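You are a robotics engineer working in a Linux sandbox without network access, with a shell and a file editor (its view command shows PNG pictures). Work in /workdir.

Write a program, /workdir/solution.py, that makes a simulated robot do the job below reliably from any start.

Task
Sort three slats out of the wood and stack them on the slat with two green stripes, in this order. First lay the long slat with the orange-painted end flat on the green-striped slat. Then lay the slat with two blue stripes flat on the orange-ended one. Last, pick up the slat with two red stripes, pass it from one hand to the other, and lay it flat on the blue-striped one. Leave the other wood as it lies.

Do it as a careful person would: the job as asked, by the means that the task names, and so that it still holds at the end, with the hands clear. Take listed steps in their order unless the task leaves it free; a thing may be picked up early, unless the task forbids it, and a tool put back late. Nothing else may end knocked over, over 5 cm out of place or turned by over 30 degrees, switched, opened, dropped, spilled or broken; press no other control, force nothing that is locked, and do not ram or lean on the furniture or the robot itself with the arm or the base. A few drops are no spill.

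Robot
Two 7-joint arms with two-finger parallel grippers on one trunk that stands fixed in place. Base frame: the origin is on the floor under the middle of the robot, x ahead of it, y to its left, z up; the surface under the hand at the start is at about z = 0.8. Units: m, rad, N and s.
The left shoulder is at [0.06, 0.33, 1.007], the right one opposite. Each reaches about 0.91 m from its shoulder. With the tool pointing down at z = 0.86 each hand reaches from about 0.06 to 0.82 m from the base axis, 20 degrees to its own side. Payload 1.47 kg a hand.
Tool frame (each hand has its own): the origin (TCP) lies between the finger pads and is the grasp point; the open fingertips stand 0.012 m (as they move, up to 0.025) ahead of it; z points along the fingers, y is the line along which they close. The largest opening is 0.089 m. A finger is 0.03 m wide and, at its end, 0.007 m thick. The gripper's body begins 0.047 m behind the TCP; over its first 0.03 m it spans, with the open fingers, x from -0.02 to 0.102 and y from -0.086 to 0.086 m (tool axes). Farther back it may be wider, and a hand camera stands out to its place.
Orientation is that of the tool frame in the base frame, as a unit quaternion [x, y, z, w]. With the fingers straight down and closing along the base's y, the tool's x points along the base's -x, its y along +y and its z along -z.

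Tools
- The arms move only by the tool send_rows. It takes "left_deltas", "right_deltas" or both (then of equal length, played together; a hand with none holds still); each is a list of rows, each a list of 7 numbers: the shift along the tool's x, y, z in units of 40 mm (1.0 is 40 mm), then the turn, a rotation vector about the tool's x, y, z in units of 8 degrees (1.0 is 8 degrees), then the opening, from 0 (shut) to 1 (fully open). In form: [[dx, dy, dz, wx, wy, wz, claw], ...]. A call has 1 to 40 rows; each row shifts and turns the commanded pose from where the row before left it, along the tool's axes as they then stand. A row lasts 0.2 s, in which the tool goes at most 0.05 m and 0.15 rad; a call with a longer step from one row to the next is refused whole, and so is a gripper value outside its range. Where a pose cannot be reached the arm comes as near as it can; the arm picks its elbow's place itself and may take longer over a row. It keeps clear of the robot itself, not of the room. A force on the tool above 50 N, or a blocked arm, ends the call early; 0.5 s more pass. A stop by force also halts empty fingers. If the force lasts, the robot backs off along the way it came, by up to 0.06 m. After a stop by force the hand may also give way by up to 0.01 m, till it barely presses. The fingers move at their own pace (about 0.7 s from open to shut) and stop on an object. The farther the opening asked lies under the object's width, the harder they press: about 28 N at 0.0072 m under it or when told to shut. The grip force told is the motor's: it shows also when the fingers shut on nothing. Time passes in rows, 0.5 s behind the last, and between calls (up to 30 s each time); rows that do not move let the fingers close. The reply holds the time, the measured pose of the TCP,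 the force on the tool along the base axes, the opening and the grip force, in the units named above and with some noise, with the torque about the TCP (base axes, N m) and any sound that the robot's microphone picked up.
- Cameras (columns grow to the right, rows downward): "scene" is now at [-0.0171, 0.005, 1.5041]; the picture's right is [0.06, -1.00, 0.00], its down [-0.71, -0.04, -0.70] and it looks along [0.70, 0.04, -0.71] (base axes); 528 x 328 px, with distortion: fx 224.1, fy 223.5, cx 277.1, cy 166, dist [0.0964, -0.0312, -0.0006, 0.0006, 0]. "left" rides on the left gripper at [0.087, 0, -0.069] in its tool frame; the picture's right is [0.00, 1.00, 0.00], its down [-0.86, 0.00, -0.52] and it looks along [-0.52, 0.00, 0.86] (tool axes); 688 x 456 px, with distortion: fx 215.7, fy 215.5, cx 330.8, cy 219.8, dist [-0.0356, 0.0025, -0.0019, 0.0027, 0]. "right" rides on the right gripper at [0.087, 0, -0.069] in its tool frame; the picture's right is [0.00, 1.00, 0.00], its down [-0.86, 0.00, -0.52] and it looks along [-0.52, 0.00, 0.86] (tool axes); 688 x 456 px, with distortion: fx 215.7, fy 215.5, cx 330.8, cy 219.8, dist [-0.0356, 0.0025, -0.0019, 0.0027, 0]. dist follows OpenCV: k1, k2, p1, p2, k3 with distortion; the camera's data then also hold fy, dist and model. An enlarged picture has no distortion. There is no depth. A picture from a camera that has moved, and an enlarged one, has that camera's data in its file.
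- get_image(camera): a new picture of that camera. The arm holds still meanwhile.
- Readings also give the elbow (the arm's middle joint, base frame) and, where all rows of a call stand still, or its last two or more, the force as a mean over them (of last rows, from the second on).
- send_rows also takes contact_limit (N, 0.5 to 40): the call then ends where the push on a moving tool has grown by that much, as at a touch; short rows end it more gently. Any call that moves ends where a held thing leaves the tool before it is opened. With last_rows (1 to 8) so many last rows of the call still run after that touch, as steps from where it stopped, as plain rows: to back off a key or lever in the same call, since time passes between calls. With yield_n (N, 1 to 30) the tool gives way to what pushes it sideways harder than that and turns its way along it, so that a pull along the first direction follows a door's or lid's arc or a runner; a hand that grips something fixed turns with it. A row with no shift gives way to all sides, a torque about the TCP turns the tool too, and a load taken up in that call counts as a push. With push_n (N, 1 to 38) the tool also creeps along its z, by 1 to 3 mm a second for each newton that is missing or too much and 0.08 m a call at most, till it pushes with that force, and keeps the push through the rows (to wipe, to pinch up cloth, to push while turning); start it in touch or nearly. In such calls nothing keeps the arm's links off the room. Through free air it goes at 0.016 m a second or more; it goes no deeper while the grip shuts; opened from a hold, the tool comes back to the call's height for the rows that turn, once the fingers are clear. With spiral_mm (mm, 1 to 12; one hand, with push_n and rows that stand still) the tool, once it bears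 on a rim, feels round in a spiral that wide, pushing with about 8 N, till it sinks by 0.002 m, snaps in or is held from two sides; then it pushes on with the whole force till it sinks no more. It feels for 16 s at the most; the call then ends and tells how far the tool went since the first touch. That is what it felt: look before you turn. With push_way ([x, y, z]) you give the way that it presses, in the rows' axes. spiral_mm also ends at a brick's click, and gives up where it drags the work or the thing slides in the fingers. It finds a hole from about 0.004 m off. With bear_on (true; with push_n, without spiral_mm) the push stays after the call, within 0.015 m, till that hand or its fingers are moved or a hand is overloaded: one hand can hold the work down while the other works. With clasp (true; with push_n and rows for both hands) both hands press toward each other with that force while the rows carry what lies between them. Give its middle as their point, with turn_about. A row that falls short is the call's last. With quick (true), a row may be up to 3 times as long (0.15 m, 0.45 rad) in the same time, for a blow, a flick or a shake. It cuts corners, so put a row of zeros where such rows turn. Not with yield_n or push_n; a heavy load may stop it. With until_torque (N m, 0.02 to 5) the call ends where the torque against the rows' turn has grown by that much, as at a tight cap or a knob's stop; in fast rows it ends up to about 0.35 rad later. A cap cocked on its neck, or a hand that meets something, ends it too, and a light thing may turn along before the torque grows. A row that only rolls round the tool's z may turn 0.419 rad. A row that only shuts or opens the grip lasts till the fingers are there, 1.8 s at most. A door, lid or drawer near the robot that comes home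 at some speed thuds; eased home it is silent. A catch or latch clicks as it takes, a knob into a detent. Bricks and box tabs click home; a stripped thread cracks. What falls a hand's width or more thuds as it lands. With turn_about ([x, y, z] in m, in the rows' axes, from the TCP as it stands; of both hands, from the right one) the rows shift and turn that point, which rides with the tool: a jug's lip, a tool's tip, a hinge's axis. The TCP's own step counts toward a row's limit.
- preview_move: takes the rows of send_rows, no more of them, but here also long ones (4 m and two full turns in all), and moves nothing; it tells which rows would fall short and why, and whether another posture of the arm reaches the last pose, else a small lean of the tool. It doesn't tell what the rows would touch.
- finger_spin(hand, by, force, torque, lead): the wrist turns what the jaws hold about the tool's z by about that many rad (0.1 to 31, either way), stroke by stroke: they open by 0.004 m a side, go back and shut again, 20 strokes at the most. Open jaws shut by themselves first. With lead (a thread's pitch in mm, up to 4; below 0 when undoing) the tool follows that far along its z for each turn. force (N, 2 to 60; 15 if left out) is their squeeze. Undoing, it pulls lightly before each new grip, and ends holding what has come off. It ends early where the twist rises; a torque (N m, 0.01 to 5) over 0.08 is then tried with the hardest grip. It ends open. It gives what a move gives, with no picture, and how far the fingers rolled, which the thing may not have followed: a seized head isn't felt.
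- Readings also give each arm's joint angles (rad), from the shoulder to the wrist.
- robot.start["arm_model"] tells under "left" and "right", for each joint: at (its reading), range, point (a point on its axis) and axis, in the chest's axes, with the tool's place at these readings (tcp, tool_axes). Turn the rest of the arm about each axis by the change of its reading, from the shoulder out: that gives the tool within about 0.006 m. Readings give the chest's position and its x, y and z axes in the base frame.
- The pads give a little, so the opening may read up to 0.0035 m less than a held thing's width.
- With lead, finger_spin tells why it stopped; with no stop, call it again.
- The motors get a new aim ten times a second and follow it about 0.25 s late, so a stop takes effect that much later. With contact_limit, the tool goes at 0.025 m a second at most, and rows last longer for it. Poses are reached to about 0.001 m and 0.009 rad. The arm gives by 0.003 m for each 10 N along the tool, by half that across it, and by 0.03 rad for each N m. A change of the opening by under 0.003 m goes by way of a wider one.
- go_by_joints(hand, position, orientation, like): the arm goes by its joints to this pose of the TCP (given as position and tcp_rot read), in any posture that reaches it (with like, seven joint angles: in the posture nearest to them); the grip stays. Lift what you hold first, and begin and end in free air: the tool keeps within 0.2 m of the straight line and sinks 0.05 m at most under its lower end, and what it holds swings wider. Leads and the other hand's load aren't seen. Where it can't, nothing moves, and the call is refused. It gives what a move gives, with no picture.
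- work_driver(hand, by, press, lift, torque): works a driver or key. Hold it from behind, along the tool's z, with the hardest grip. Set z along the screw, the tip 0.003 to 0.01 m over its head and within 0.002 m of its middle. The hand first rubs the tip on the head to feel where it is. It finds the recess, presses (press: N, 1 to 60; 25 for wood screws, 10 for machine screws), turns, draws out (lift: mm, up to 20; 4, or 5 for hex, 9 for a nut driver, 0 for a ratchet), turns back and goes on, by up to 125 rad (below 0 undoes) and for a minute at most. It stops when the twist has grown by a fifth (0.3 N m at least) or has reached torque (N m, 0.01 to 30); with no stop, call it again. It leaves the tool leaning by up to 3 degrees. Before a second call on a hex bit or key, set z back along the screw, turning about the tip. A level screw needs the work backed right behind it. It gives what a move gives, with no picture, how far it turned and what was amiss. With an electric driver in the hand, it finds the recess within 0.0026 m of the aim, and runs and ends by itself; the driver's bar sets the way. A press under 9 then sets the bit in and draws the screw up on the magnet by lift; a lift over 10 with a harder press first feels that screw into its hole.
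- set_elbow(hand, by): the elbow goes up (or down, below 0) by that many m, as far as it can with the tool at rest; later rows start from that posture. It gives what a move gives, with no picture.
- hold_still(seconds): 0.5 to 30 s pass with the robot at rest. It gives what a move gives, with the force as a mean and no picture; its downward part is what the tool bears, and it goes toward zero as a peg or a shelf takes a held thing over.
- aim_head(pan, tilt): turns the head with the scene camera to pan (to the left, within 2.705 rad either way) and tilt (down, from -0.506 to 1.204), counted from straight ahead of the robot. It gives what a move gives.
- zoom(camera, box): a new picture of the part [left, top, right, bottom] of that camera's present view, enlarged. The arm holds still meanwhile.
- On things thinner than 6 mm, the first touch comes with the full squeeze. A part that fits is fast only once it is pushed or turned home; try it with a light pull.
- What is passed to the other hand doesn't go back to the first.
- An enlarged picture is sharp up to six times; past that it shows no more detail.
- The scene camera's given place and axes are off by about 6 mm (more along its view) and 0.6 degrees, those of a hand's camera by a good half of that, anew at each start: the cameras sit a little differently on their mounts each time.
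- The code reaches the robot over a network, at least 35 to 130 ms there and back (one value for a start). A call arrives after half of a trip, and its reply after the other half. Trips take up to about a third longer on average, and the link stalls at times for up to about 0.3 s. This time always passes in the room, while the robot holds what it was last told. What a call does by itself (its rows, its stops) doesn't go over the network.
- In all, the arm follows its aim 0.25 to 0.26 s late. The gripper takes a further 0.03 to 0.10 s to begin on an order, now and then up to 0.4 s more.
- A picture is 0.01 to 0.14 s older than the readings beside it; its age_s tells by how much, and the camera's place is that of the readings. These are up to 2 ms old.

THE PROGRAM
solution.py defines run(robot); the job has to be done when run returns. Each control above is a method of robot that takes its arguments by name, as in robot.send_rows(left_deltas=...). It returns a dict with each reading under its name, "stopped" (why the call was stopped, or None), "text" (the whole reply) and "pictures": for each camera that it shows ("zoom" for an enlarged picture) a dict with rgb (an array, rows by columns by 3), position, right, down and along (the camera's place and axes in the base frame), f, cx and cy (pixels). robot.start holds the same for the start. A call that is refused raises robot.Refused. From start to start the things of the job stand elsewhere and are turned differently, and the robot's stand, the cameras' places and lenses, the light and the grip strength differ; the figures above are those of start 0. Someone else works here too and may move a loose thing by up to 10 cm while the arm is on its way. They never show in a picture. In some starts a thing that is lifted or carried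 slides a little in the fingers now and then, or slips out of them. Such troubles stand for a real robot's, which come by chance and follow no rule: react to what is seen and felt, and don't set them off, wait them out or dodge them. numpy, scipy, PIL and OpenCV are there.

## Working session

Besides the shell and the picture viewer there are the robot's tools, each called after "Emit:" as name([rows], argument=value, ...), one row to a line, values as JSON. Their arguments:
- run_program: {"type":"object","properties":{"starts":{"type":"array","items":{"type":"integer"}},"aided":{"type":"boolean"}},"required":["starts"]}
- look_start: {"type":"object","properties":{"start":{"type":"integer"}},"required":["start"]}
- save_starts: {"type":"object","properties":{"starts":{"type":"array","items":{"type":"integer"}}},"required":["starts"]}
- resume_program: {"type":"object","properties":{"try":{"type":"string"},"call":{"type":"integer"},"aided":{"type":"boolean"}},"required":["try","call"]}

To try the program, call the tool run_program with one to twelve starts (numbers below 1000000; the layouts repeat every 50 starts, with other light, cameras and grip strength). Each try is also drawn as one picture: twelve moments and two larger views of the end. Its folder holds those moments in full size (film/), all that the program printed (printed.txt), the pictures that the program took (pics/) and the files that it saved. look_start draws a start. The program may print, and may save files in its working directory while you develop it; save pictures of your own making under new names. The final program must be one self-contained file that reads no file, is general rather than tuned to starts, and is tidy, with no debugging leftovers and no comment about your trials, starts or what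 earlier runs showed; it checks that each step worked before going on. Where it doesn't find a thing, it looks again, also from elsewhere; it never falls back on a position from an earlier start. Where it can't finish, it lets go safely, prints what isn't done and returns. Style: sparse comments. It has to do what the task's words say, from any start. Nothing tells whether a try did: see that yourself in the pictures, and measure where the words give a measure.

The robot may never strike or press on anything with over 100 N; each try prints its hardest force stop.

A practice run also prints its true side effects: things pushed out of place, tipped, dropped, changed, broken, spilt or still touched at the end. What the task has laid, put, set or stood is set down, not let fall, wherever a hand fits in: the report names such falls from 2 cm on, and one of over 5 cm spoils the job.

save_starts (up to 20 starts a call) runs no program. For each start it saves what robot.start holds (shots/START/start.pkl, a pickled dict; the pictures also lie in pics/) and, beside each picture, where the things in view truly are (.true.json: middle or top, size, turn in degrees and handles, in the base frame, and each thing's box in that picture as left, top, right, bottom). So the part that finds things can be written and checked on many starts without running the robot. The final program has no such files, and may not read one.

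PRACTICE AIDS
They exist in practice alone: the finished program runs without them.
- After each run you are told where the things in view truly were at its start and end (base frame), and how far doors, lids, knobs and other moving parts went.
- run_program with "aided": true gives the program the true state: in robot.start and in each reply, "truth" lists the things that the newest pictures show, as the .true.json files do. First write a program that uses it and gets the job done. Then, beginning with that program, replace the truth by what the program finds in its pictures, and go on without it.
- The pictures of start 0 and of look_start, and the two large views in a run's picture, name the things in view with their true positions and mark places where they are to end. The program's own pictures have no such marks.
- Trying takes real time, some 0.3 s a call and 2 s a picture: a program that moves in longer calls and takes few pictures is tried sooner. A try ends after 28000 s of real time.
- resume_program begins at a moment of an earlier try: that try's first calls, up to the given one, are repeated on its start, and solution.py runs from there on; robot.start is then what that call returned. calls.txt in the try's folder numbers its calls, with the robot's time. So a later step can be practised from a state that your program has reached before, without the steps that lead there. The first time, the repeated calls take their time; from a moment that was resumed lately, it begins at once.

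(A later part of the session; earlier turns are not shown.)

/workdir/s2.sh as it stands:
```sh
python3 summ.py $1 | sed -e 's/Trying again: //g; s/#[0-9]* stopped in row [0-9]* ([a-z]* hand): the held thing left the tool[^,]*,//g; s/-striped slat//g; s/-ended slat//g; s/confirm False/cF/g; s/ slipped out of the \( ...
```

Emit:
run_program(starts=[0,1,2,3,4,5,6,7,8,9,10,11], aided=true)

```text
start 0: the program ran to its end; ended at 278 s after 139 calls; force stops 0; side effects: none; picture: runs/013_start0/film.png
truly, at the start (base frame, m): orange-ended slat middle [0.707, 0.443, 0.853], turned 25.0 degrees; green-marked slat middle [0.404, -0.101, 0.807], turned 79.0 degrees; blue-marked slat middle [0.714, -0.332, 0.807], turned -67.0 degrees; red-marked slat middle [0.772, -0.291, 0.807], turned -67.0 degrees; wooden slat middle [0.518, 0.613, 0.808], turned -7.0 degrees; wooden slat middle [0.574, 0.671, 0.808], turned -6.0 degrees; wooden slat middle [0.562, 0.548, 0.808], turned -7.0 degrees; white-ended offcut middle [0.604, 0.563, 0.823], turned -98.0 degrees; wooden offcut middle [0.523, 0.388, 0.807], turned 16.0 degrees; wooden slat middle [0.566, 0.406, 0.822], turned 17.0 degrees; wooden offcut middle [0.694, -0.02, 0.807], turned 23.0 degrees; blue-ended offcut middle [0.678, 0.025, 0.807], turned 22.0 degrees; wooden slat middle [0.592, 0.16, 0.816], turned -112.0 degrees
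truly, at the end (base frame, m): orange-ended slat middle [0.404, -0.104, 0.822], turned 80.0 degrees; green-marked slat middle [0.404, -0.101, 0.807], turned 79.0 degrees; blue-marked slat middle [0.406, -0.102, 0.837], turned -100.0 degrees; red-marked slat middle [0.407, -0.101, 0.852], turned -100.0 degrees; wooden slat middle [0.518, 0.613, 0.808], turned -7.0 degrees; wooden slat middle [0.562, 0.548, 0.808], turned -7.0 degrees; wooden slat middle [0.574, 0.671, 0.808], turned -6.0 degrees; white-ended offcut middle [0.604, 0.563, 0.823], turned -98.0 degrees; wooden slat middle [0.566, 0.406, 0.822], turned 17.0 degrees; wood crumb middle [0.634, -0.539, 0.802], turned -68.0 degrees; wood crumb middle [0.653, -0.594, 0.802], turned 63.0 degrees
The orange-ended slat lies on the green-striped slat.
Trying again: the blue-striped slat slipped out of the right hand.
The blue-striped slat lies on the orange-ended slat.
The red-striped slat has passed from the right hand to the left.
The red-striped slat lies on the blue-striped slat.

start 1: the program ran to its end; ended at 250 s after 121 calls; force stops 0; side effects: none; picture: runs/013_start1/film.png
truly, at the start (base frame, m): orange-ended slat middle [0.707, 0.393, 0.853], turned 25.0 degrees; green-marked slat middle [0.417, -0.121, 0.807], turned -91.0 degrees; blue-marked slat middle [0.714, -0.382, 0.807], turned -67.0 degrees; red-marked slat middle [0.772, -0.341, 0.807], turned -67.0 degrees; wooden slat middle [0.518, 0.563, 0.808], turned -7.0 degrees; blue-ended offcut middle [0.678, -0.025, 0.807], turned 22.0 degrees; wooden offcut middle [0.694, -0.07, 0.807], turned 23.0 degrees; wooden slat middle [0.574, 0.621, 0.808], turned -6.0 degrees; wooden slat middle [0.592, 0.11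, 0.816], turned -112.0 degrees; wooden slat middle [0.562, 0.498, 0.808], turned -7.0 degrees; wooden slat middle [0.747, -0.092, 0.822], turned -69.0 degrees; white-ended offcut middle [0.604, 0.513, 0.823], turned -98.0 degrees; green-ended offcut middle [0.572, 0.202, 0.835], turned -96.0 degrees; wooden offcut middle [0.523, 0.338, 0.807], turned 16.0 degrees; wooden slat middle [0.566, 0.356, 0.822], turned 17.0 degrees; wooden slat middle [0.582, 0.905, 0.829], turned -172.0 degrees
truly, at the end (base frame, m): orange-ended slat middle [0.42, -0.123, 0.822], turned 89.0 degrees; green-marked slat middle [0.417, -0.121, 0.807], turned -91.0 degrees; blue-marked slat middle [0.419, -0.116, 0.837], turned -91.0 degrees; red-marked slat middle [0.419, -0.115, 0.852], turned -91.0 degrees; wooden slat middle [0.518, 0.563, 0.808], turned -7.0 degrees; wooden slat middle [0.574, 0.621, 0.808], turned -6.0 degrees; wooden slat middle [0.562, 0.498, 0.808], turned -7.0 degrees; white-ended offcut middle [0.604, 0.513, 0.823], turned -98.0 degrees; wood crumb middle [0.634, -0.588, 0.802], turned -68.0 degrees; wooden offcut middle [0.523, 0.338, 0.807], turned 16.0 degrees; wooden slat middle [0.566, 0.356, 0.822], turned 17.0 degrees
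The orange-ended slat lies on the green-striped slat.
The blue-striped slat lies on the orange-ended slat.
The red-striped slat has passed from the right hand to the left.
The red-striped slat lies on the blue-striped slat.

start 2: the program ran to its end; ended at 246 s after 126 calls; force stops 0; side effects: none; picture: runs/013_start2/film.png
truly, at the start (base frame, m): orange-ended slat middle [0.757, 0.343, 0.853], turned 25.0 degrees; green-marked slat middle [0.463, -0.135, 0.807], turned 81.0 degrees; blue-marked slat middle [0.764, -0.432, 0.807], turned -67.0 degrees; red-marked slat middle [0.822, -0.391, 0.807], turned -67.0 degrees; wooden slat middle [0.568, 0.513, 0.808], turned -7.0 degrees; wooden slat middle [0.624, 0.571, 0.808], turned -6.0 degrees; wooden slat middle [0.612, 0.448, 0.808], turned -7.0 degrees; white-ended offcut middle [0.654, 0.463, 0.823], turned -98.0 degrees; wooden slat middle [0.642, 0.06, 0.816], turned -112.0 degrees; blue-ended offcut middle [0.728, -0.075, 0.807], turned 22.0 degrees; wooden offcut middle [0.744, -0.12, 0.807], turned 23.0 degrees; wooden slat middle [0.632, 0.855, 0.829], turned -172.0 degrees; wooden slat middle [0.594, 0.898, 0.829], turned -172.0 degrees; wooden slat middle [0.636, 0.872, 0.83], turned -172.0 degrees; wooden slat middle [0.797, -0.142, 0.822], turned -69.0 degrees; wooden slat middle [0.615, 0.918, 0.829], turned -172.0 degrees
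truly, at the end (base frame, m): orange-ended slat middle [0.461, -0.133, 0.822], turned 81.0 degrees; green-marked slat middle [0.463, -0.135, 0.807], turned 81.0 degrees; blue-marked slat middle [0.461, -0.132, 0.837], turned -99.0 degrees; red-marked slat middle [0.461, -0.129, 0.852], turned -99.0 degrees; wooden slat middle [0.568, 0.513, 0.808], turned -7.0 degrees; wooden slat middle [0.624, 0.571, 0.808], turned -6.0 degrees; wooden slat middle [0.612, 0.448, 0.808], turned -7.0 degrees
The orange-ended slat lies on the green-striped slat.
The blue-striped slat lies on the orange-ended slat.
The red-striped slat has passed from the right hand to the left.
The red-striped slat lies on the blue-striped slat.

start 3: the program ran to its end; ended at 251 s after 128 calls; force stops 0; side effects: none; picture: runs/013_start3/film.png
truly, at the start (base frame, m): orange-ended slat middle [0.757, 0.393, 0.853], turned 25.0 degrees; green-marked slat middle [0.398, -0.167, 0.807], turned 93.0 degrees; blue-marked slat middle [0.764, -0.382, 0.807], turned -67.0 degrees; red-marked slat middle [0.822, -0.341, 0.807], turned -67.0 degrees; blue-ended offcut middle [0.728, -0.025, 0.807], turned 22.0 degrees; wooden offcut middle [0.744, -0.07, 0.807], turned 23.0 degrees; wooden slat middle [0.642, 0.11, 0.816], turned -112.0 degrees; wooden slat middle [0.568, 0.563, 0.808], turned -7.0 degrees; wooden slat middle [0.797, -0.092, 0.822], turned -69.0 degrees; wooden slat middle [0.624, 0.621, 0.808], turned -6.0 degrees; wooden slat middle [0.612, 0.498, 0.808], turned -7.0 degrees; green-ended offcut middle [0.622, 0.201, 0.835], turned -96.0 degrees; white-ended offcut middle [0.654, 0.513, 0.823], turned -98.0 degrees
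truly, at the end (base frame, m): orange-ended slat middle [0.398, -0.167, 0.822], turned 94.0 degrees; green-marked slat middle [0.398, -0.167, 0.807], turned 93.0 degrees; blue-marked slat middle [0.399, -0.168, 0.837], turned -87.0 degrees; red-marked slat middle [0.399, -0.168, 0.852], turned -87.0 degrees; wooden slat middle [0.568, 0.563, 0.808], turned -7.0 degrees; wooden slat middle [0.624, 0.621, 0.808], turned -6.0 degrees; wooden slat middle [0.612, 0.498, 0.808], turned -7.0 degrees; white-ended offcut middle [0.654, 0.513, 0.823], turned -98.0 degrees
The orange-ended slat lies on the green-striped slat.
The blue-striped slat lies on the orange-ended slat.
The red-striped slat has passed from the right hand to the left.
The red-striped slat lies on the blue-striped slat.

start 4: the program ran to its end; ended at 258 s after 123 calls; force stops 0; side effects: none; picture: runs/013_start4/film.png
truly, at the start (base frame, m): orange-ended slat middle [0.657, 0.393, 0.853], turned 25.0 degrees; green-marked slat middle [0.331, -0.127, 0.807], turned -72.0 degrees; blue-marked slat middle [0.664, -0.382, 0.807], turned -67.0 degrees; red-marked slat middle [0.722, -0.341, 0.807], turned -67.0 degrees; wooden slat middle [0.468, 0.563, 0.808], turned -7.0 degrees; wooden slat middle [0.524, 0.621, 0.808], turned -6.0 degrees; wooden slat middle [0.512, 0.498, 0.808], turned -7.0 degrees; white-ended offcut middle [0.554, 0.513, 0.823], turned -98.0 degrees; wooden slat middle [0.542, 0.11, 0.816], turned -112.0 degrees; blue-ended offcut middle [0.628, -0.025, 0.807], turned 22.0 degrees; wooden offcut middle [0.644, -0.07, 0.807], turned 23.0 degrees; wooden slat middle [0.532, 0.905, 0.829], turned -172.0 degrees; wooden slat middle [0.516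, 0.356, 0.822], turned 17.0 degrees; wooden offcut middle [0.473, 0.338, 0.807], turned 16.0 degrees; green-ended offcut middle [0.522, 0.201, 0.835], turned -96.0 degrees; wooden slat middle [0.494, 0.948, 0.829], turned -172.0 degrees
truly, at the end (base frame, m): orange-ended slat middle [0.332, -0.119, 0.822], turned -71.0 degrees; green-marked slat middle [0.331, -0.127, 0.807], turned -72.0 degrees; blue-marked slat middle [0.331, -0.117, 0.837], turned -72.0 degrees; red-marked slat middle [0.331, -0.116, 0.852], turned -72.0 degrees; wooden slat middle [0.468, 0.563, 0.808], turned -7.0 degrees; wooden slat middle [0.524, 0.621, 0.808], turned -6.0 degrees; wooden slat middle [0.512, 0.498, 0.808], turned -7.0 degrees; white-ended offcut middle [0.554, 0.513, 0.823], turned -98.0 degrees; wood crumb middle [0.584, -0.589, 0.802], turned -68.0 degrees; wood crumb middle [0.603, -0.644, 0.802], turned 63.0 degrees; wooden slat middle [0.516, 0.356, 0.822], turned 17.0 degrees; wooden offcut middle [0.473, 0.338, 0.807], turned 16.0 degrees; wood crumb middle [0.622, -0.61, 0.802], turned -65.0 degrees; wood crumb middle [0.646, -0.589, 0.802], turned -40.0 degrees
The orange-ended slat lies on the green-striped slat.
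The blue-striped slat lies on the orange-ended slat.
The red-striped slat has passed from the right hand to the left.
The red-striped slat lies on the blue-striped slat.

start 5: the program ran to its end; ended at 251 s after 125 calls; force stops 0; side effects: none; picture: runs/013_start5/film.png
truly, at the start (base frame, m): orange-ended slat middle [0.707, 0.343, 0.853], turned 25.0 degrees; green-marked slat middle [0.368, -0.134, 0.807], turned 105.0 degrees; blue-marked slat middle [0.714, -0.432, 0.807], turned -67.0 degrees; red-marked slat middle [0.772, -0.391, 0.807], turned -67.0 degrees; wooden slat middle [0.518, 0.513, 0.808], turned -7.0 degrees; wooden slat middle [0.574, 0.571, 0.808], turned -6.0 degrees; wooden slat middle [0.562, 0.448, 0.808], turned -7.0 degrees; white-ended offcut middle [0.604, 0.463, 0.823], turned -98.0 degrees; wooden offcut middle [0.694, -0.12, 0.807], turned 23.0 degrees; blue-ended offcut middle [0.678, -0.075, 0.807], turned 22.0 degrees; wooden slat middle [0.592, 0.06, 0.816], turned -112.0 degrees; wooden slat middle [0.582, 0.855, 0.829], turned -172.0 degrees; wooden slat middle [0.747, -0.142, 0.822], turned -69.0 degrees; wooden slat middle [0.544, 0.898, 0.829], turned -172.0 degrees; wooden slat middle [0.586, 0.872, 0.83], turned -172.0 degrees; wooden slat middle [0.565, 0.918, 0.829], turned -172.0 degrees
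truly, at the end (base frame, m): orange-ended slat middle [0.368, -0.138, 0.822], turned -75.0 degrees; green-marked slat middle [0.368, -0.134, 0.807], turned 105.0 degrees; blue-marked slat middle [0.369, -0.138, 0.837], turned -75.0 degrees; red-marked slat middle [0.368, -0.136, 0.852], turned -75.0 degrees; wooden slat middle [0.518, 0.513, 0.808], turned -7.0 degrees; wooden slat middle [0.574, 0.571, 0.808], turned -6.0 degrees; wooden slat middle [0.562, 0.448, 0.808], turned -7.0 degrees; white-ended offcut middle [0.604, 0.463, 0.823], turned -98.0 degrees; wood crumb middle [0.634, -0.639, 0.802], turned -68.0 degrees
The orange-ended slat lies on the green-striped slat.
The blue-striped slat lies on the orange-ended slat.
The red-striped slat has passed from the right hand to the left.
The red-striped slat lies on the blue-striped slat.

start 6: the program ran to its end; ended at 427 s after 228 calls; force stops 0; side effects: slat r1 on the floor; offcut s2 was pushed out of place; slat m4 doesn't lie flat; slat r1 doesn't lie flat; slat r2 doesn't lie flat; picture: runs/013_start6/film.png
truly, at the start (base frame, m): orange-ended slat middle [0.707, 0.343, 0.853], turned 25.0 degrees; green-marked slat middle [0.423, -0.116, 0.807], turned -85.0 degrees; blue-marked slat middle [0.714, -0.432, 0.807], turned -67.0 degrees; red-marked slat middle [0.772, -0.391, 0.807], turned -67.0 degrees; wooden slat middle [0.518, 0.513, 0.808], turned -7.0 degrees; wooden slat middle [0.574, 0.571, 0.808], turned -6.0 degrees; wooden slat middle [0.592, 0.06, 0.816], turned -112.0 degrees; wooden slat middle [0.562, 0.448, 0.808], turned -7.0 degrees; white-ended offcut middle [0.604, 0.463, 0.823], turned -98.0 degrees; green-ended offcut middle [0.572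, 0.151, 0.835], turned -96.0 degrees; blue-ended offcut middle [0.678, -0.075, 0.807], turned 22.0 degrees; wooden offcut middle [0.694, -0.12, 0.807], turned 23.0 degrees; wooden slat middle [0.582, 0.855, 0.829], turned -172.0 degrees; wooden slat middle [0.544, 0.898, 0.829], turned -172.0 degrees; wooden slat middle [0.586, 0.872, 0.83], turned -172.0 degrees
truly, at the end (base frame, m): orange-ended slat middle [0.364, -0.115, 0.817], turned 91.0 degrees; green-marked slat middle [0.423, -0.116, 0.807], turned -85.0 degrees; blue-marked slat middle [0.206, -0.141, 0.05], turned -87.0 degrees; red-marked slat middle [0.546, -0.186, 0.817], turned -86.0 degrees; wooden slat middle [0.518, 0.513, 0.808], turned -7.0 degrees; wooden slat middle [0.574, 0.571, 0.808], turned -6.0 degrees; wooden slat middle [0.562, 0.448, 0.808], turned -7.0 degrees; white-ended offcut middle [0.604, 0.463, 0.823], turned -98.0 degrees; wood crumb middle [0.634, -0.639, 0.802], turned -68.0 degrees
The orange-ended slat lies on the green-striped slat.
The blue-striped slat lies on the orange-ended slat.
The red-striped slat has passed from the right hand to the left.
The red-striped slat does not lie well; laying it again.
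Trying again: the blue-striped slat may have left its place.
Giving up: the blue-striped slat is nowhere to be seen.
Not done: the blue-striped slat is not on the orange-ended slat.
Not done: the red-striped slat is not on the blue-striped slat.

start 7: the program ran to its end; ended at 293 s after 147 calls; force stops 0; side effects: none; picture: runs/013_start7/film.png
truly, at the start (base frame, m): orange-ended slat middle [0.707, 0.443, 0.853], turned 25.0 degrees; green-marked slat middle [0.37, -0.123, 0.807], turned 71.0 degrees; blue-marked slat middle [0.714, -0.332, 0.807], turned -67.0 degrees; red-marked slat middle [0.772, -0.291, 0.807], turned -67.0 degrees; wooden slat middle [0.518, 0.613, 0.808], turned -7.0 degrees; wooden slat middle [0.574, 0.671, 0.808], turned -6.0 degrees; wooden slat middle [0.562, 0.548, 0.808], turned -7.0 degrees; wooden slat middle [0.592, 0.16, 0.816], turned -112.0 degrees; white-ended offcut middle [0.604, 0.563, 0.823], turned -98.0 degrees; blue-ended offcut middle [0.678, 0.025, 0.807], turned 22.0 degrees; wooden offcut middle [0.694, -0.02, 0.807], turned 23.0 degrees
truly, at the end (base frame, m): orange-ended slat middle [0.366, -0.126, 0.822], turned 70.0 degrees; green-marked slat middle [0.37, -0.123, 0.807], turned 70.0 degrees; blue-marked slat middle [0.368, -0.125, 0.837], turned -110.0 degrees; red-marked slat middle [0.367, -0.126, 0.852], turned -110.0 degrees; wooden slat middle [0.518, 0.613, 0.808], turned -7.0 degrees; wooden slat middle [0.562, 0.548, 0.808], turned -7.0 degrees; wooden slat middle [0.574, 0.671, 0.808], turned -6.0 degrees; white-ended offcut middle [0.604, 0.563, 0.823], turned -98.0 degrees; wooden slat middle [0.566, 0.406, 0.822], turned 17.0 degrees; wood crumb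 middle [0.634, -0.538, 0.802], turned -68.0 degrees; wood crumb middle [0.654, -0.594, 0.802], turned 63.0 degrees
The orange-ended slat lies on the green-striped slat.
Trying again: the blue-striped slat slipped out of the right hand.
The blue-striped slat lies on the orange-ended slat.
The red-striped slat has passed from the right hand to the left.
The red-striped slat lies on the blue-striped slat.

start 8: the program ran to its end; ended at 241 s after 122 calls; force stops 0; side effects: none; picture: runs/013_start8/film.png
truly, at the start (base frame, m): orange-ended slat middle [0.757, 0.443, 0.853], turned 25.0 degrees; green-marked slat middle [0.412, -0.097, 0.807], turned 102.0 degrees; blue-marked slat middle [0.764, -0.332, 0.807], turned -67.0 degrees; red-marked slat middle [0.822, -0.291, 0.807], turned -67.0 degrees; wooden slat middle [0.568, 0.613, 0.808], turned -7.0 degrees; wooden slat middle [0.642, 0.16, 0.816], turned -112.0 degrees; wooden slat middle [0.624, 0.671, 0.808], turned -6.0 degrees; wooden slat middle [0.612, 0.548, 0.808], turned -7.0 degrees; blue-ended offcut middle [0.728, 0.025, 0.807], turned 22.0 degrees; wooden offcut middle [0.744, -0.02, 0.807], turned 23.0 degrees; white-ended offcut middle [0.654, 0.563, 0.823], turned -98.0 degrees; green-ended offcut middle [0.622, 0.252, 0.835], turned -96.0 degrees
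truly, at the end (base frame, m): orange-ended slat middle [0.414, -0.101, 0.822], turned 102.0 degrees; green-marked slat middle [0.412, -0.097, 0.807], turned 102.0 degrees; blue-marked slat middle [0.413, -0.1, 0.837], turned -78.0 degrees; red-marked slat middle [0.414, -0.101, 0.852], turned -78.0 degrees; wooden slat middle [0.568, 0.613, 0.808], turned -7.0 degrees; wooden slat middle [0.612, 0.548, 0.808], turned -7.0 degrees; wooden slat middle [0.624, 0.671, 0.808], turned -6.0 degrees; white-ended offcut middle [0.654, 0.563, 0.823], turned -98.0 degrees; wooden offcut middle [0.573, 0.388, 0.807], turned 16.0 degrees; wooden slat middle [0.616, 0.406, 0.822], turned 17.0 degrees
The orange-ended slat lies on the green-striped slat.
The blue-striped slat lies on the orange-ended slat.
The red-striped slat has passed from the right hand to the left.
The red-striped slat lies on the blue-striped slat.

start 9: the program ran to its end; ended at 251 s after 123 calls; force stops 0; side effects: none; picture: runs/013_start9/film.png
truly, at the start (base frame, m): orange-ended slat middle [0.707, 0.343, 0.853], turned 25.0 degrees; green-marked slat middle [0.388, -0.117, 0.807], turned -80.0 degrees; blue-marked slat middle [0.714, -0.432, 0.807], turned -67.0 degrees; red-marked slat middle [0.772, -0.391, 0.807], turned -67.0 degrees; wooden slat middle [0.518, 0.513, 0.808], turned -7.0 degrees; wooden slat middle [0.574, 0.571, 0.808], turned -6.0 degrees; blue-ended offcut middle [0.678, -0.075, 0.807], turned 22.0 degrees; wooden offcut middle [0.694, -0.12, 0.807], turned 23.0 degrees; wooden slat middle [0.592, 0.06, 0.816], turned -112.0 degrees; wooden slat middle [0.562, 0.448, 0.808], turned -7.0 degrees; wooden slat middle [0.747, -0.142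, 0.822], turned -69.0 degrees; white-ended offcut middle [0.604, 0.463, 0.823], turned -98.0 degrees; wooden slat middle [0.582, 0.855, 0.829], turned -172.0 degrees; green-ended offcut middle [0.572, 0.151, 0.835], turned -96.0 degrees; wooden slat middle [0.544, 0.898, 0.829], turned -172.0 degrees; wooden slat middle [0.586, 0.872, 0.83], turned -172.0 degrees
truly, at the end (base frame, m): orange-ended slat middle [0.387, -0.115, 0.822], turned -80.0 degrees; green-marked slat middle [0.388, -0.117, 0.807], turned -80.0 degrees; blue-marked slat middle [0.386, -0.115, 0.837], turned -80.0 degrees; red-marked slat middle [0.385, -0.112, 0.852], turned -80.0 degrees; wooden slat middle [0.518, 0.513, 0.808], turned -7.0 degrees; wooden slat middle [0.574, 0.571, 0.808], turned -6.0 degrees; wooden slat middle [0.562, 0.448, 0.808], turned -7.0 degrees; white-ended offcut middle [0.604, 0.463, 0.823], turned -98.0 degrees; wood crumb middle [0.634, -0.639, 0.802], turned -68.0 degrees
The orange-ended slat lies on the green-striped slat.
The blue-striped slat lies on the orange-ended slat.
The red-striped slat has passed from the right hand to the left.
The red-striped slat lies on the blue-striped slat.

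start 10: the program ran to its end; ended at 317 s after 155 calls; force stops 0; side effects: offcut z11 was pushed out of place; picture: runs/013_start10/film.png
truly, at the start (base frame, m): orange-ended slat middle [0.657, 0.443, 0.853], turned 25.0 degrees; green-marked slat middle [0.329, -0.114, 0.807], turned -81.0 degrees; blue-marked slat middle [0.664, -0.332, 0.807], turned -67.0 degrees; red-marked slat middle [0.722, -0.291, 0.807], turned -67.0 degrees; wooden slat middle [0.468, 0.613, 0.808], turned -7.0 degrees; wooden slat middle [0.524, 0.671, 0.808], turned -6.0 degrees; wooden slat middle [0.512, 0.548, 0.808], turned -7.0 degrees; white-ended offcut middle [0.554, 0.563, 0.823], turned -98.0 degrees; blue-ended offcut middle [0.628, 0.025, 0.807], turned 22.0 degrees; wooden offcut middle [0.644, -0.02, 0.807], turned 23.0 degrees; wooden slat middle [0.542, 0.16, 0.816], turned -112.0 degrees; wooden offcut middle [0.473, 0.388, 0.807], turned 16.0 degrees; wooden slat middle [0.516, 0.406, 0.822], turned 17.0 degrees; wooden slat middle [0.697, -0.042, 0.822], turned -69.0 degrees; green-ended offcut middle [0.522, 0.251, 0.835], turned -96.0 degrees; wooden slat middle [0.532, 0.955, 0.829], turned -172.0 degrees
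truly, at the end (base frame, m): orange-ended slat middle [0.33, -0.115, 0.822], turned -80.0 degrees; green-marked slat middle [0.329, -0.114, 0.807], turned -81.0 degrees; blue-marked slat middle [0.332, -0.12, 0.837], turned -80.0 degrees; red-marked slat middle [0.331, -0.118, 0.852], turned -80.0 degrees; wooden slat middle [0.468, 0.613, 0.808], turned -7.0 degrees; wooden slat middle [0.512, 0.548, 0.808], turned -7.0 degrees; wooden slat middle [0.524, 0.671, 0.808], turned -6.0 degrees; white-ended offcut middle [0.554, 0.563, 0.823], turned -98.0 degrees; wooden slat middle [0.516, 0.406, 0.822], turned 17.0 degrees; wood crumb middle [0.584, -0.539, 0.802], turned -68.0 degrees; wood crumb middle [0.603, -0.594, 0.802], turned 63.0 degrees; wood crumb middle [0.622, -0.56, 0.802], turned -65.0 degrees; wood crumb middle [0.646, -0.539, 0.802], turned -40.0 degrees; wooden slat middle [0.513, 0.313, 0.807], turned 26.0 degrees
The orange-ended slat lies on the green-striped slat.
The blue-striped slat lies on the orange-ended slat.
Trying again: the red-striped slat slipped out of the right hand.
The red-striped slat has passed from the right hand to the left.
The red-striped slat lies on the blue-striped slat.

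start 11: the program ran to its end; ended at 387 s after 207 calls; force stops 0; side effects: slat r1 on the floor; slat z12 was pushed out of place; offcut z11 was pushed out of place; slat r1 doesn't lie flat; picture: runs/013_start11/film.png
truly, at the start (base frame, m): orange-ended slat middle [0.657, 0.393, 0.853], turned 25.0 degrees; green-marked slat middle [0.3, -0.153, 0.807], turned -79.0 degrees; blue-marked slat middle [0.664, -0.382, 0.807], turned -67.0 degrees; red-marked slat middle [0.722, -0.341, 0.807], turned -67.0 degrees; green-ended offcut middle [0.522, 0.201, 0.835], turned -96.0 degrees; wooden slat middle [0.512, 0.262, 0.807], turned 26.0 degrees; wooden slat middle [0.516, 0.356, 0.822], turned 17.0 degrees; wooden slat middle [0.542, 0.11, 0.816], turned -112.0 degrees; wooden slat middle [0.639, 0.354, 0.839], turned 21.0 degrees; wooden offcut middle [0.644, -0.07, 0.807], turned 23.0 degrees; wooden slat middle [0.512, 0.498, 0.808], turned -7.0 degrees; blue-ended offcut middle [0.628, -0.025, 0.807], turned 22.0 degrees; white-ended offcut middle [0.554, 0.513, 0.823], turned -98.0 degrees; wooden slat middle [0.697, -0.092, 0.822], turned -69.0 degrees; wooden slat middle [0.715, 0.394, 0.807], turned -10.0 degrees; wooden slat middle [0.468, 0.563, 0.808], turned -7.0 degrees
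truly, at the end (base frame, m): orange-ended slat middle [0.298, -0.15, 0.822], turned -79.0 degrees; green-marked slat middle [0.3, -0.153, 0.807], turned -79.0 degrees; red-marked slat middle [0.469, -0.241, 0.816], turned -79.0 degrees; wooden slat middle [0.468, 0.563, 0.808], turned -7.0 degrees; wooden slat middle [0.524, 0.621, 0.808], turned -6.0 degrees; wooden slat middle [0.512, 0.498, 0.808], turned -7.0 degrees; white-ended offcut middle [0.554, 0.513, 0.823], turned -98.0 degrees; wood crumb middle [0.584, -0.589, 0.802], turned -68.0 degrees; wood crumb middle [0.603, -0.644, 0.802], turned 63.0 degrees; wooden slat middle [0.516, 0.356, 0.822], turned 17.0 degrees; wood crumb middle [0.622, -0.61, 0.802], turned -65.0 degrees; wood crumb middle [0.646, -0.589, 0.802], turned -40.0 degrees
The orange-ended slat lies on the green-striped slat.
Trying again: the blue-striped slat slipped out of the right hand.
The blue-striped slat lies on the orange-ended slat.
The red-striped slat has passed from the right hand to the left.
The red-striped slat does not lie well; laying it again.
Trying again: the blue-striped slat may have left its place.
Giving up: the blue-striped slat is nowhere to be seen.
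Not done: the blue-striped slat is not on the orange-ended slat.
Not done: the red-striped slat is not on the blue-striped slat.
```

```bash
cd /workdir && sh s2.sh 013 400; cat lg.sh; grep -n "passed" runs/013_start6/log.txt; ./lg.sh 013_start6 100 135 | cut -c1-220
```

```text
013_start0 qmax [1.1 0.9 0.5 2.4] elb 3 | drag40,  #61 the blue FELL r, d8.9, drag40
013_start1 qmax [0.7 0.8 0.4 2.6] elb 2 | drag40, drag40
013_start2 qmax [0.8 0.8 0.4 2.4] elb 4 | drag50, d3.3, drag60
013_start3 qmax [0.9 0.7 0.4 2.8] elb 8 | d10.3, d9.0, drag40, drag60
013_start4 qmax [2.3 2.6 1.  3. ] elb 3 | drag50, d6.8, d4.6, drag40
013_start5 qmax [1.2 0.9 0.6 2.8] elb 3 | drag40, drag40
013_start6 qmax [1.1 0.8 0.4 2.7] elb 7 | drag50, drag40, #120  [('heard', 'thud')], #121 The red does not lie well; laying it again., #137 blk, drag100, drag30, #173 the blue may have left its place., #224 Giving up: the blue is nowhere to be seen., #228 Not done: the blue is not on the orange., #228 Not done: the red is not on the blue.
013_start7 qmax [0.8 0.8 0.5 2.8] elb 1 | drag40,  #61 the blue FELL r, drag10, drag40, d7.4
013_start8 qmax [0.8 0.7 0.4 2.8] elb 1 | drag50, drag60
013_start9 qmax [0.7 1.  0.9 2.6] elb 3 | d5.6, d4.5, drag40, drag40
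013_start10 qmax [2.4 2.6 1.2 2.6] elb 6 | d7.1, drag40, #88 blk, drag40,  #111 the red FELL r
013_start11 qmax [1.2 1.1 0.7 2.8] elb 7 | d8.4, d9.2, drag50,  #66 the blue FELL r, #128  [('heard', 'thud')], #132 The red does not lie well; laying it again., #151 the blue may have left its place., #203 Giving up: the blue is nowhere to be seen., #207 Not done: the blue is not on the orange., #207 Not done: the red is not on the blue.
#!/bin/sh
# lg.sh RUN FROM TO : condensed log between call numbers
awk -v a=$2 -v b=$3 '/^  #/{n=substr($1,2)+0} n>=a&&n<=b' runs/$1/log.txt | sed -e 's/; the commanded pose.*//' -e 's/stopped in row/row/' -e 's/np.True_/T/;s/np.False_/F/' | grep -v 'get_image\|zoom scene' | cut -c1-170
241:>> The red-striped slat has passed from the right hand to the left.
best red-st n104 [ 0.7322 -0.3875  0.8557] yaw -66.1 pitch -0.1 roll -0.0 sides 1.00 ends 0 mark 0.00 sc 0.87
gauge (True, 'flip 3 outset 0.0008 lean 0.009 depth 0.0137', 'dz 0.2 tilt 0.1/0')
  #101 right 202.8 9 [0.5503, -0.2258, 0.8609] F [0.7, -0.7, -2.5] op 0.0729 q [0.5, 0.2, -0.3, 2.1, 0.1, 0.8, 1.6]  
      T red-st [0.55, -0.225, 0.849] -85.0 0 [0.841, 0.857]
best blue-s n3 [ 0.4214 -0.1154  0.845 ] yaw -85.2 pitch 0.0 roll -0.0 sides 1.00 ends 2 mark 1.00 sc 2.01
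check_base [ 0.4214 -0.1153  0.845 ] yaw -84.7 pitch 0.0 roll 0.0
  #103 left 208.3 20 [0.5374, -0.0834, 0.937] F [-0.3, 0.3, -0.3] op 0.0887 q [0.3, 0.5, 0.5, 1.5, -0.1, 1.0, 2.4]  
best red-st n104 [ 0.5502 -0.2236  0.8571] yaw -84.9 pitch -0.1 roll -0.0 sides 1.00 ends 0 mark 0.00 sc 0.86
gauge (True, 'flip 3 outset 0.0008 lean 0.007 depth 0.0137', 'dz 0.6 tilt 0.1/0')
  #105 left 212.2 10 [0.5384, -0.1103, 0.8938] F [0.1, 0.1, -0.3] op 0.0887 q [0.4, 0.6, 0.4, 1.5, -0.1, 0.9, 2.4]  
  #106 left 213.0 1 [0.5403, -0.1117, 0.8966] F [1.0, 1.1, -0.2] op 0.0887 q [0.4, 0.6, 0.4, 1.5, -0.1, 0.9, 2.4]  
  #107 left 215.4 9 [0.5403, -0.1126, 0.8544] F [-0.5, -0.4, 1.1] op 0.0887 q [0.4, 0.7, 0.4, 1.5, -0.1, 0.8, 2.4]  
  #108 left 217.0 1 [0.5406, -0.1123, 0.8536] F [1.1, 0.7, 0.5] op 0.0723 q [0.4, 0.7, 0.4, 1.5, -0.1, 0.8, 2.4]  
best red-st n156 [ 0.5507 -0.2252  0.8579] yaw -84.8 pitch -0.0 roll 0.2 sides 0.45 ends 1 mark 0.00 sc 0.91
best red-st n156 [ 0.5501 -0.226   0.8576] yaw -84.7 pitch 0.3 roll 0.2 sides 1.00 ends 1 mark 0.00 sc 1.09
gauge (True, 'flip 0 outset 0.1098 lean -0.197 depth 0.0207', 'dz 1.1 tilt 0.4/0')
  #110 right 220.4 1 [0.5505, -0.2258, 0.8612] F [-1.0, -0.7, 0.2] op 0.0888 q [0.5, 0.2, -0.3, 2.1, 0.1, 0.8, 1.6]  
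      T red-st [0.551, -0.225, 0.84] -85.0 5 [0.818, 0.862]
>> The red-striped slat has passed from the right hand to the left.
  #111 right 222.2 6 [0.556, -0.2842, 0.9402] F [-0.3, 0.4, 0.2] op 0.0888 q [0.4, 0.1, -0.3, 2.0, 0.0, 1.0, 1.5]  
      T red-st [0.551, -0.225, 0.834] -85.0 8 [0.8, 0.869]
  #112 right 225.3 13 [0.3002, -0.598, 1.0765] F [0.0, -0.2, -0.6] op 0.0888 q [0.1, -0.6, -0.7, 2.1, -0.3, 1.5, 1.1]  
  #113 set_elbow 226.5 [0.3007, -0.5976, 1.0765] q [-0.3, -0.4, -0.4, 2.1, -0.2, 1.4, 1.0] swivel 0.25 
best red-st n156 [ 0.5499 -0.2178  0.8435] yaw -84.8 pitch -7.8 roll 0.1 sides 0.79 ends 2 mark 0.00 sc 1.19
gauge (True, 'flip 0 outset 0.1098 lean -0.338 depth 0.0219', 'dz 0.8 tilt 7.8/8')
  #115 left 230.4 8 [0.4112, 0.0007, 0.8815] F [-0.8, -0.1, -2.4] op 0.073 q [0.0, 0.0, 0.7, 2.3, 0.4, 0.6, 2.0]  
      T orange [0.371, -0.116, 0.818] 90.0 11 [0.8, 0.837]
      T blue-s [0.359, -0.115, 0.831] -92.0 11 [0.814, 0.849]
      T red-st [0.422, -0.113, 0.86] -85.0 11 [0.815, 0.904]
best red-st n156 [ 0.4215 -0.1103  0.8635] yaw -84.7 pitch -9.3 roll -0.1 sides 0.25 ends 2 mark 0.00 sc 0.45
best red-st n156 [ 0.4263 -0.113   0.861 ] yaw -84.9 pitch -9.1 roll -0.1 sides 0.10 ends 2 mark 0.00 sc 0.46
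gauge (True, 'flip 0 outset 0.1098 lean -0.338 depth 0.0219', 'dz 18.7 tilt 0.3/11')
  #117 left 234.2 3 [0.4113, -0.0018, 0.8664] F [1.5, -0.7, -1.0] op 0.073 q [0.0, 0.1, 0.7, 2.4, 0.4, 0.5, 2.0]  
      T red-st [0.423, -0.116, 0.85] -84.0 9 [0.814, 0.885]
  #118 left 235.3 14 [0.4102, -0.0011, 0.8652] F [0.8, 0.8, 0.2] op 0.073 q [0.0, 0.1, 0.7, 2.4, 0.4, 0.5, 2.0] row 3 (left hand): touch
      T orange [0.369, -0.115, 0.818] 90.0 11 [0.8, 0.836]
      T blue-s [0.357, -0.115, 0.831] -92.0 11 [0.814, 0.848]
      T red-st [0.422, -0.115, 0.849] -84.0 8 [0.814, 0.883]
  #119 left 236.3 1 [0.4106, -0.0011, 0.8648] F [-0.1, -0.3, -0.1] op 0.0886 q [0.0, 0.1, 0.7, 2.4, 0.4, 0.5, 2.0]  
      T orange [0.364, -0.115, 0.817] 91.0 12 [0.8, 0.834]
      T blue-s [0.247, -0.113, 0.739] -98.0 60 [0.682, 0.797]
      T red-st [0.46, -0.11, 0.82] -86.0 19 [0.8, 0.84]
  #120 left 238.0 5 [0.4101, -0.0012, 0.9362] F [1.4, -0.6, 0.9] op 0.0886 q [0.0, -0.1, 0.6, 2.3, 0.4, 0.7, 2.0]  [('heard', 'thud')]
      T blue-s [0.205, -0.141, 0.051] -85.0 161 [0.0, 0.101]
set_down [ 0.4216 -0.1162  0.8703] yaw -84.4 pitch -0.1 roll -0.2
  #121 left 241.4 14 [0.405, -0.1169, 1.0625] F [-0.3, 0.8, 0.1] op 0.0886 q [0.3, 0.4, 0.8, 1.4, -0.3, 1.5, 1.2]  
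best red-st n99 [ 0.4612 -0.1205  0.8186] yaw -85.6 pitch -0.1 roll 0.1 sides 1.00 ends 1 mark 1.00 sc 1.64
best red-st n315 [ 0.4605 -0.1104  0.8202] yaw -85.5 pitch 0.1 roll 0.7 sides 1.00 ends 2 mark 0.99 sc 1.84
best red-st n399 [ 0.463  -0.1114  0.8278] yaw -85.6 pitch -0.3 roll -21.7 sides 1.00 ends 2 mark 0.99 sc 2.04
best red-st n315 [ 0.4629 -0.1113  0.8274] yaw -85.6 pitch -0.2 roll -21.0 sides 1.00 ends 2 mark 1.00 sc 2.04
best red-st n399 [ 0.4629 -0.1114  0.8275] yaw -85.6 pitch -0.3 roll -21.0 sides 1.00 ends 2 mark 1.00 sc 2.04
>> The red-striped slat does not lie well; laying it again.
verify [ 0.463  -0.1114  0.8278] yaw -85.6 pitch -0.3 roll -21.7
  #123 left 247.5 3 [0.445, -0.1133, 1.0176] F [0.3, -0.6, 1.1] op 0.0886 q [0.3, 0.5, 0.7, 1.4, -0.3, 1.4, 1.1]  
  #124 set_elbow 248.5 [0.4451, -0.1134, 1.0175] q [0.4, 0.4, 0.6, 1.4, -0.3, 1.4, 1.1] swivel 0.30 
best red-st n99 [ 0.4628 -0.1105  0.8275] yaw -85.6 pitch 0.2 roll -21.4 sides 0.85 ends 2 mark 1.00 sc 1.83
best red-st n405 [ 0.4627 -0.1094  0.8276] yaw -85.5 pitch 0.7 roll -21.1 sides 0.77 ends 2 mark 1.00 sc 1.81
best red-st n513 [ 0.4627 -0.1103  0.8275] yaw -85.6 pitch 0.3 roll -21.1 sides 0.77 ends 2 mark 1.00 sc 1.81
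choose_grip flip 3 outset 0.0000 lean 0.000 depth 0.0109
  #126 left 255.1 14 [0.4908, -0.1094, 0.9037] F [-0.2, -0.7, 0.9] op 0.0886 q [0.3, 1.0, 0.8, 1.0, -0.3, 1.6, -0.6]  
  #127 set_elbow 256.2 [0.4907, -0.1092, 0.9032] q [0.5, 0.9, 0.4, 1.0, -0.0, 1.6, -0.7] swivel 0.34 
best red-st n15 [ 0.4645 -0.1104  0.827 ] yaw -85.7 pitch 0.2 roll -21.2 sides 0.62 ends 1 mark 0.00 sc 1.13
confirm True
  #129 left 259.2 9 [0.4803, -0.1091, 0.8644] F [-0.1, -0.1, 0.2] op 0.0 q [0.4, 0.9, 0.4, 1.1, -0.0, 1.4, -0.7]  
  #130 left 259.9 1 [0.479, -0.1095, 0.8618] F [0.1, -0.6, -0.1] op 0.0 q [0.4, 0.8, 0.4, 1.2, -0.0, 1.4, -0.7]  
  #131 left 262.3 11 [0.4731, -0.111, 0.8496] F [0.6, -0.3, -0.1] op 0.0 q [0.4, 0.8, 0.4, 1.2, -0.0, 1.4, -0.7] row 9 (left hand): touch
  #132 left 263.3 2 [0.4777, -0.1088, 0.8586] F [-0.3, -0.8, 0.7] op 0.0 q [0.4, 0.8, 0.4, 1.2, -0.0, 1.4, -0.7]  
  #133 left 264.6 1 [0.4775, -0.109, 0.8585] F [-0.1, 0.0, -0.2] op 0.0891 q [0.4, 0.8, 0.4, 1.2, -0.0, 1.4, -0.7]  
best red-st n15 [ 0.4642 -0.1044  0.8263] yaw -85.7 pitch 0.3 roll -21.4 sides 0.89 ends 0 mark 0.00 sc 0.84
confirm True
  #135 left 266.3 2 [0.4739, -0.1094, 0.8508] F [-0.2, -0.4, -0.5] op 0.0891 q [0.4, 0.8, 0.4, 1.2, -0.0, 1.4, -0.7]  
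```

View /workdir/runs/013_start6/film.png

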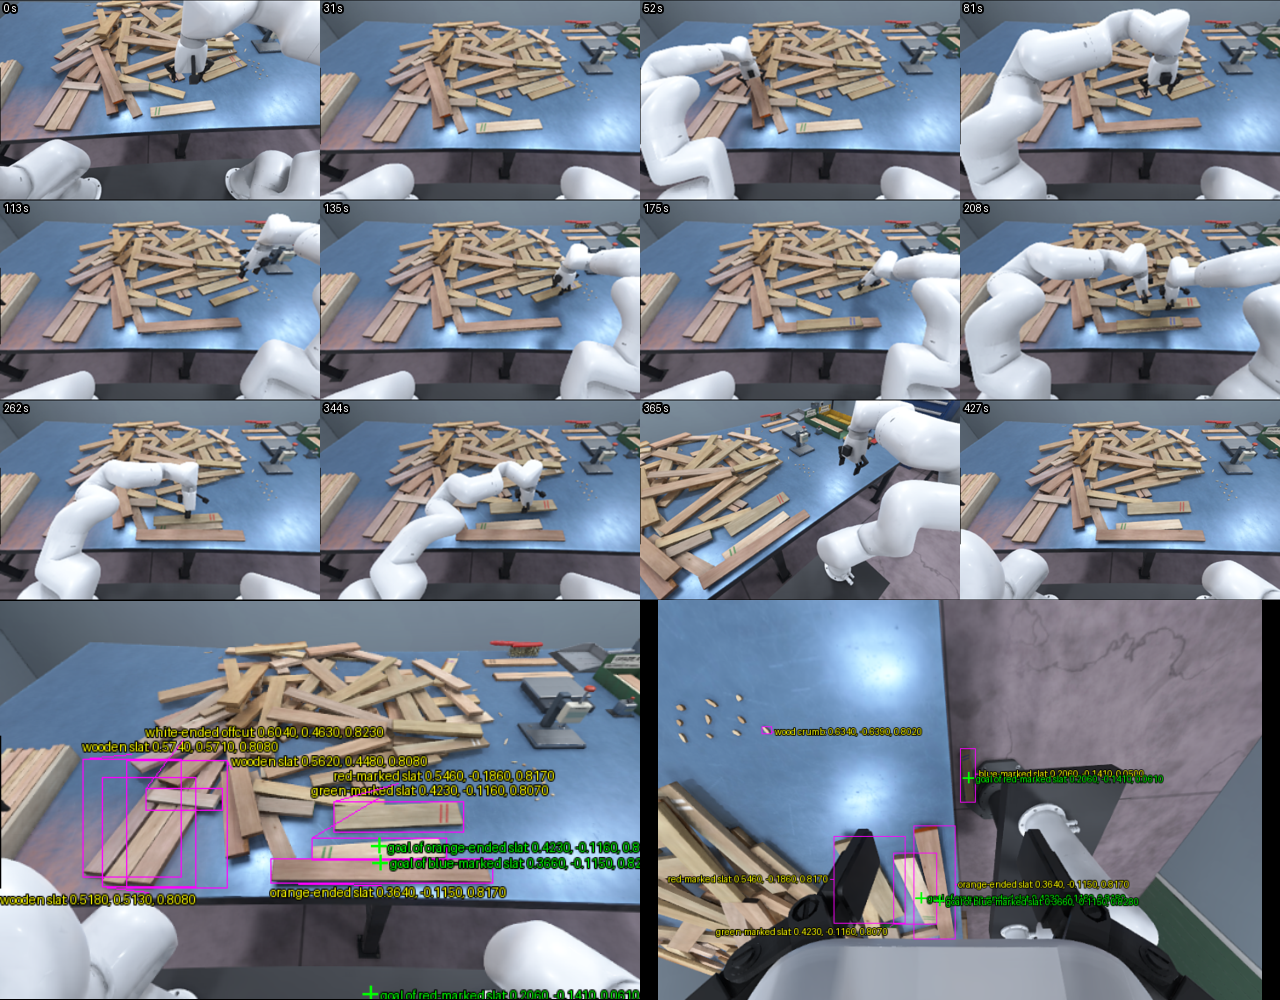

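```bash
cd /workdir && for s in 0 1 2 3 4 5 6 7 8 9 10 11; do echo "== $s"; awk '/has passed/{p=1} {a[NR]=$0} END{for(i=1;i<=NR;i++) if(a[i]~/has passed/){for(j=i-4;j<i+16;j++) if(a[j]~/^gauge/) print a[j]; break}}' runs/013_start$s/log.txt | head -3; done; ls runs/013_start6; head -5 runs/013_start6/calls.txt | cut -c1-300
```

```text
== 0
gauge (True, 'flip 0 outset 0.1123 lean -0.198 depth 0.0220', 'dz 0.6 tilt 0.2/1')
gauge (True, 'flip 0 outset 0.1123 lean -0.197 depth 0.0222', 'dz 1.1 tilt 0.5/0')
gauge (True, 'flip 0 outset 0.1123 lean -0.191 depth 0.0220', 'dz 2.6 tilt 0.4/0')
== 1
gauge (True, 'flip 0 outset 0.1106 lean -0.192 depth 0.0202', 'dz -0.8 tilt 0.7/1')
gauge (True, 'flip 0 outset 0.1106 lean -0.202 depth 0.0204', 'dz -1.4 tilt 0.4/0')
gauge (True, 'flip 0 outset 0.1106 lean -0.195 depth 0.0195', 'dz -0.5 tilt 0.4/1')
== 2
gauge (True, 'flip 0 outset 0.1118 lean -0.189 depth 0.0239', 'dz 1.4 tilt 0.9/0')
gauge (True, 'flip 0 outset 0.1118 lean -0.193 depth 0.0240', 'dz 0.9 tilt 0.3/0')
gauge (True, 'flip 0 outset 0.1118 lean -0.292 depth 0.0238', 'dz 1.0 tilt 4.9/5')
== 3
gauge (True, 'flip 0 outset 0.1100 lean -0.197 depth 0.0225', 'dz 1.1 tilt 0.4/0')
gauge (True, 'flip 0 outset 0.1100 lean -0.199 depth 0.0223', 'dz 1.2 tilt 0.1/0')
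gauge (True, 'flip 0 outset 0.1100 lean -0.198 depth 0.0226', 'dz 0.8 tilt 0.7/1')
== 4
gauge (True, 'flip 0 outset 0.1138 lean -0.180 depth 0.0190', 'dz 0.1 tilt 1.3/1')
gauge (True, 'flip 0 outset 0.1138 lean -0.188 depth 0.0188', 'dz 0.3 tilt 0.4/0')
gauge (True, 'flip 0 outset 0.1138 lean -0.197 depth 0.0192', 'dz 0.0 tilt 0.2/1')
== 5
gauge (True, 'flip 0 outset 0.1100 lean -0.195 depth 0.0215', 'dz -0.0 tilt 0.5/0')
gauge (True, 'flip 0 outset 0.1100 lean -0.199 depth 0.0217', 'dz 0.0 tilt 0.5/0')
== 6
gauge (True, 'flip 0 outset 0.1098 lean -0.197 depth 0.0207', 'dz 1.1 tilt 0.4/0')
gauge (True, 'flip 0 outset 0.1098 lean -0.338 depth 0.0219', 'dz 0.8 tilt 7.8/8')
gauge (True, 'flip 0 outset 0.1098 lean -0.338 depth 0.0219', 'dz 18.7 tilt 0.3/11')
== 7
gauge (True, 'flip 0 outset 0.1115 lean -0.187 depth 0.0212', 'dz -0.5 tilt 0.1/0')
gauge (True, 'flip 0 outset 0.1115 lean -0.196 depth 0.0211', 'dz -1.5 tilt 0.9/0')
gauge (True, 'flip 0 outset 0.1115 lean -0.182 depth 0.0211', 'dz 0.4 tilt 0.8/1')
== 8
gauge (True, 'flip 0 outset 0.1104 lean -0.194 depth 0.0224', 'dz 1.2 tilt 0.3/0')
gauge (True, 'flip 0 outset 0.1104 lean -0.195 depth 0.0224', 'dz 1.3 tilt 0.5/0')
gauge (True, 'flip 0 outset 0.1104 lean -0.192 depth 0.0224', 'dz 1.3 tilt 0.6/0')
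== 9
gauge (True, 'flip 0 outset 0.1108 lean -0.200 depth 0.0207', 'dz -0.7 tilt 0.3/1')
gauge (True, 'flip 0 outset 0.1108 lean -0.334 depth 0.0209', 'dz -1.0 tilt 7.6/8')
gauge (True, 'flip 0 outset 0.1108 lean -0.439 depth 0.0228', 'dz -0.9 tilt 6.0/6')
== 10
gauge (True, 'flip 0 outset 0.1103 lean -0.194 depth 0.0212', 'dz 1.0 tilt 0.3/0')
gauge (True, 'flip 0 outset 0.1103 lean -0.300 depth 0.0217', 'dz 0.1 tilt 6.8/7')
gauge (True, 'flip 0 outset 0.1103 lean -0.354 depth 0.0221', 'dz 0.6 tilt 2.8/3')
== 11
gauge (True, 'flip 0 outset 0.1041 lean -0.185 depth 0.0204', 'dz 1.2 tilt 0.4/0')
gauge (True, 'flip 0 outset 0.1041 lean -0.331 depth 0.0232', 'dz 0.6 tilt 8.2/8')
calls.txt
film
film.png
log.txt
pics
printed.txt
solution.py
1 8.0 s send_rows
2 11.2 s send_rows
3 12.4 s aim_head
4 12.5 s get_image
5 12.5 s zoom
```

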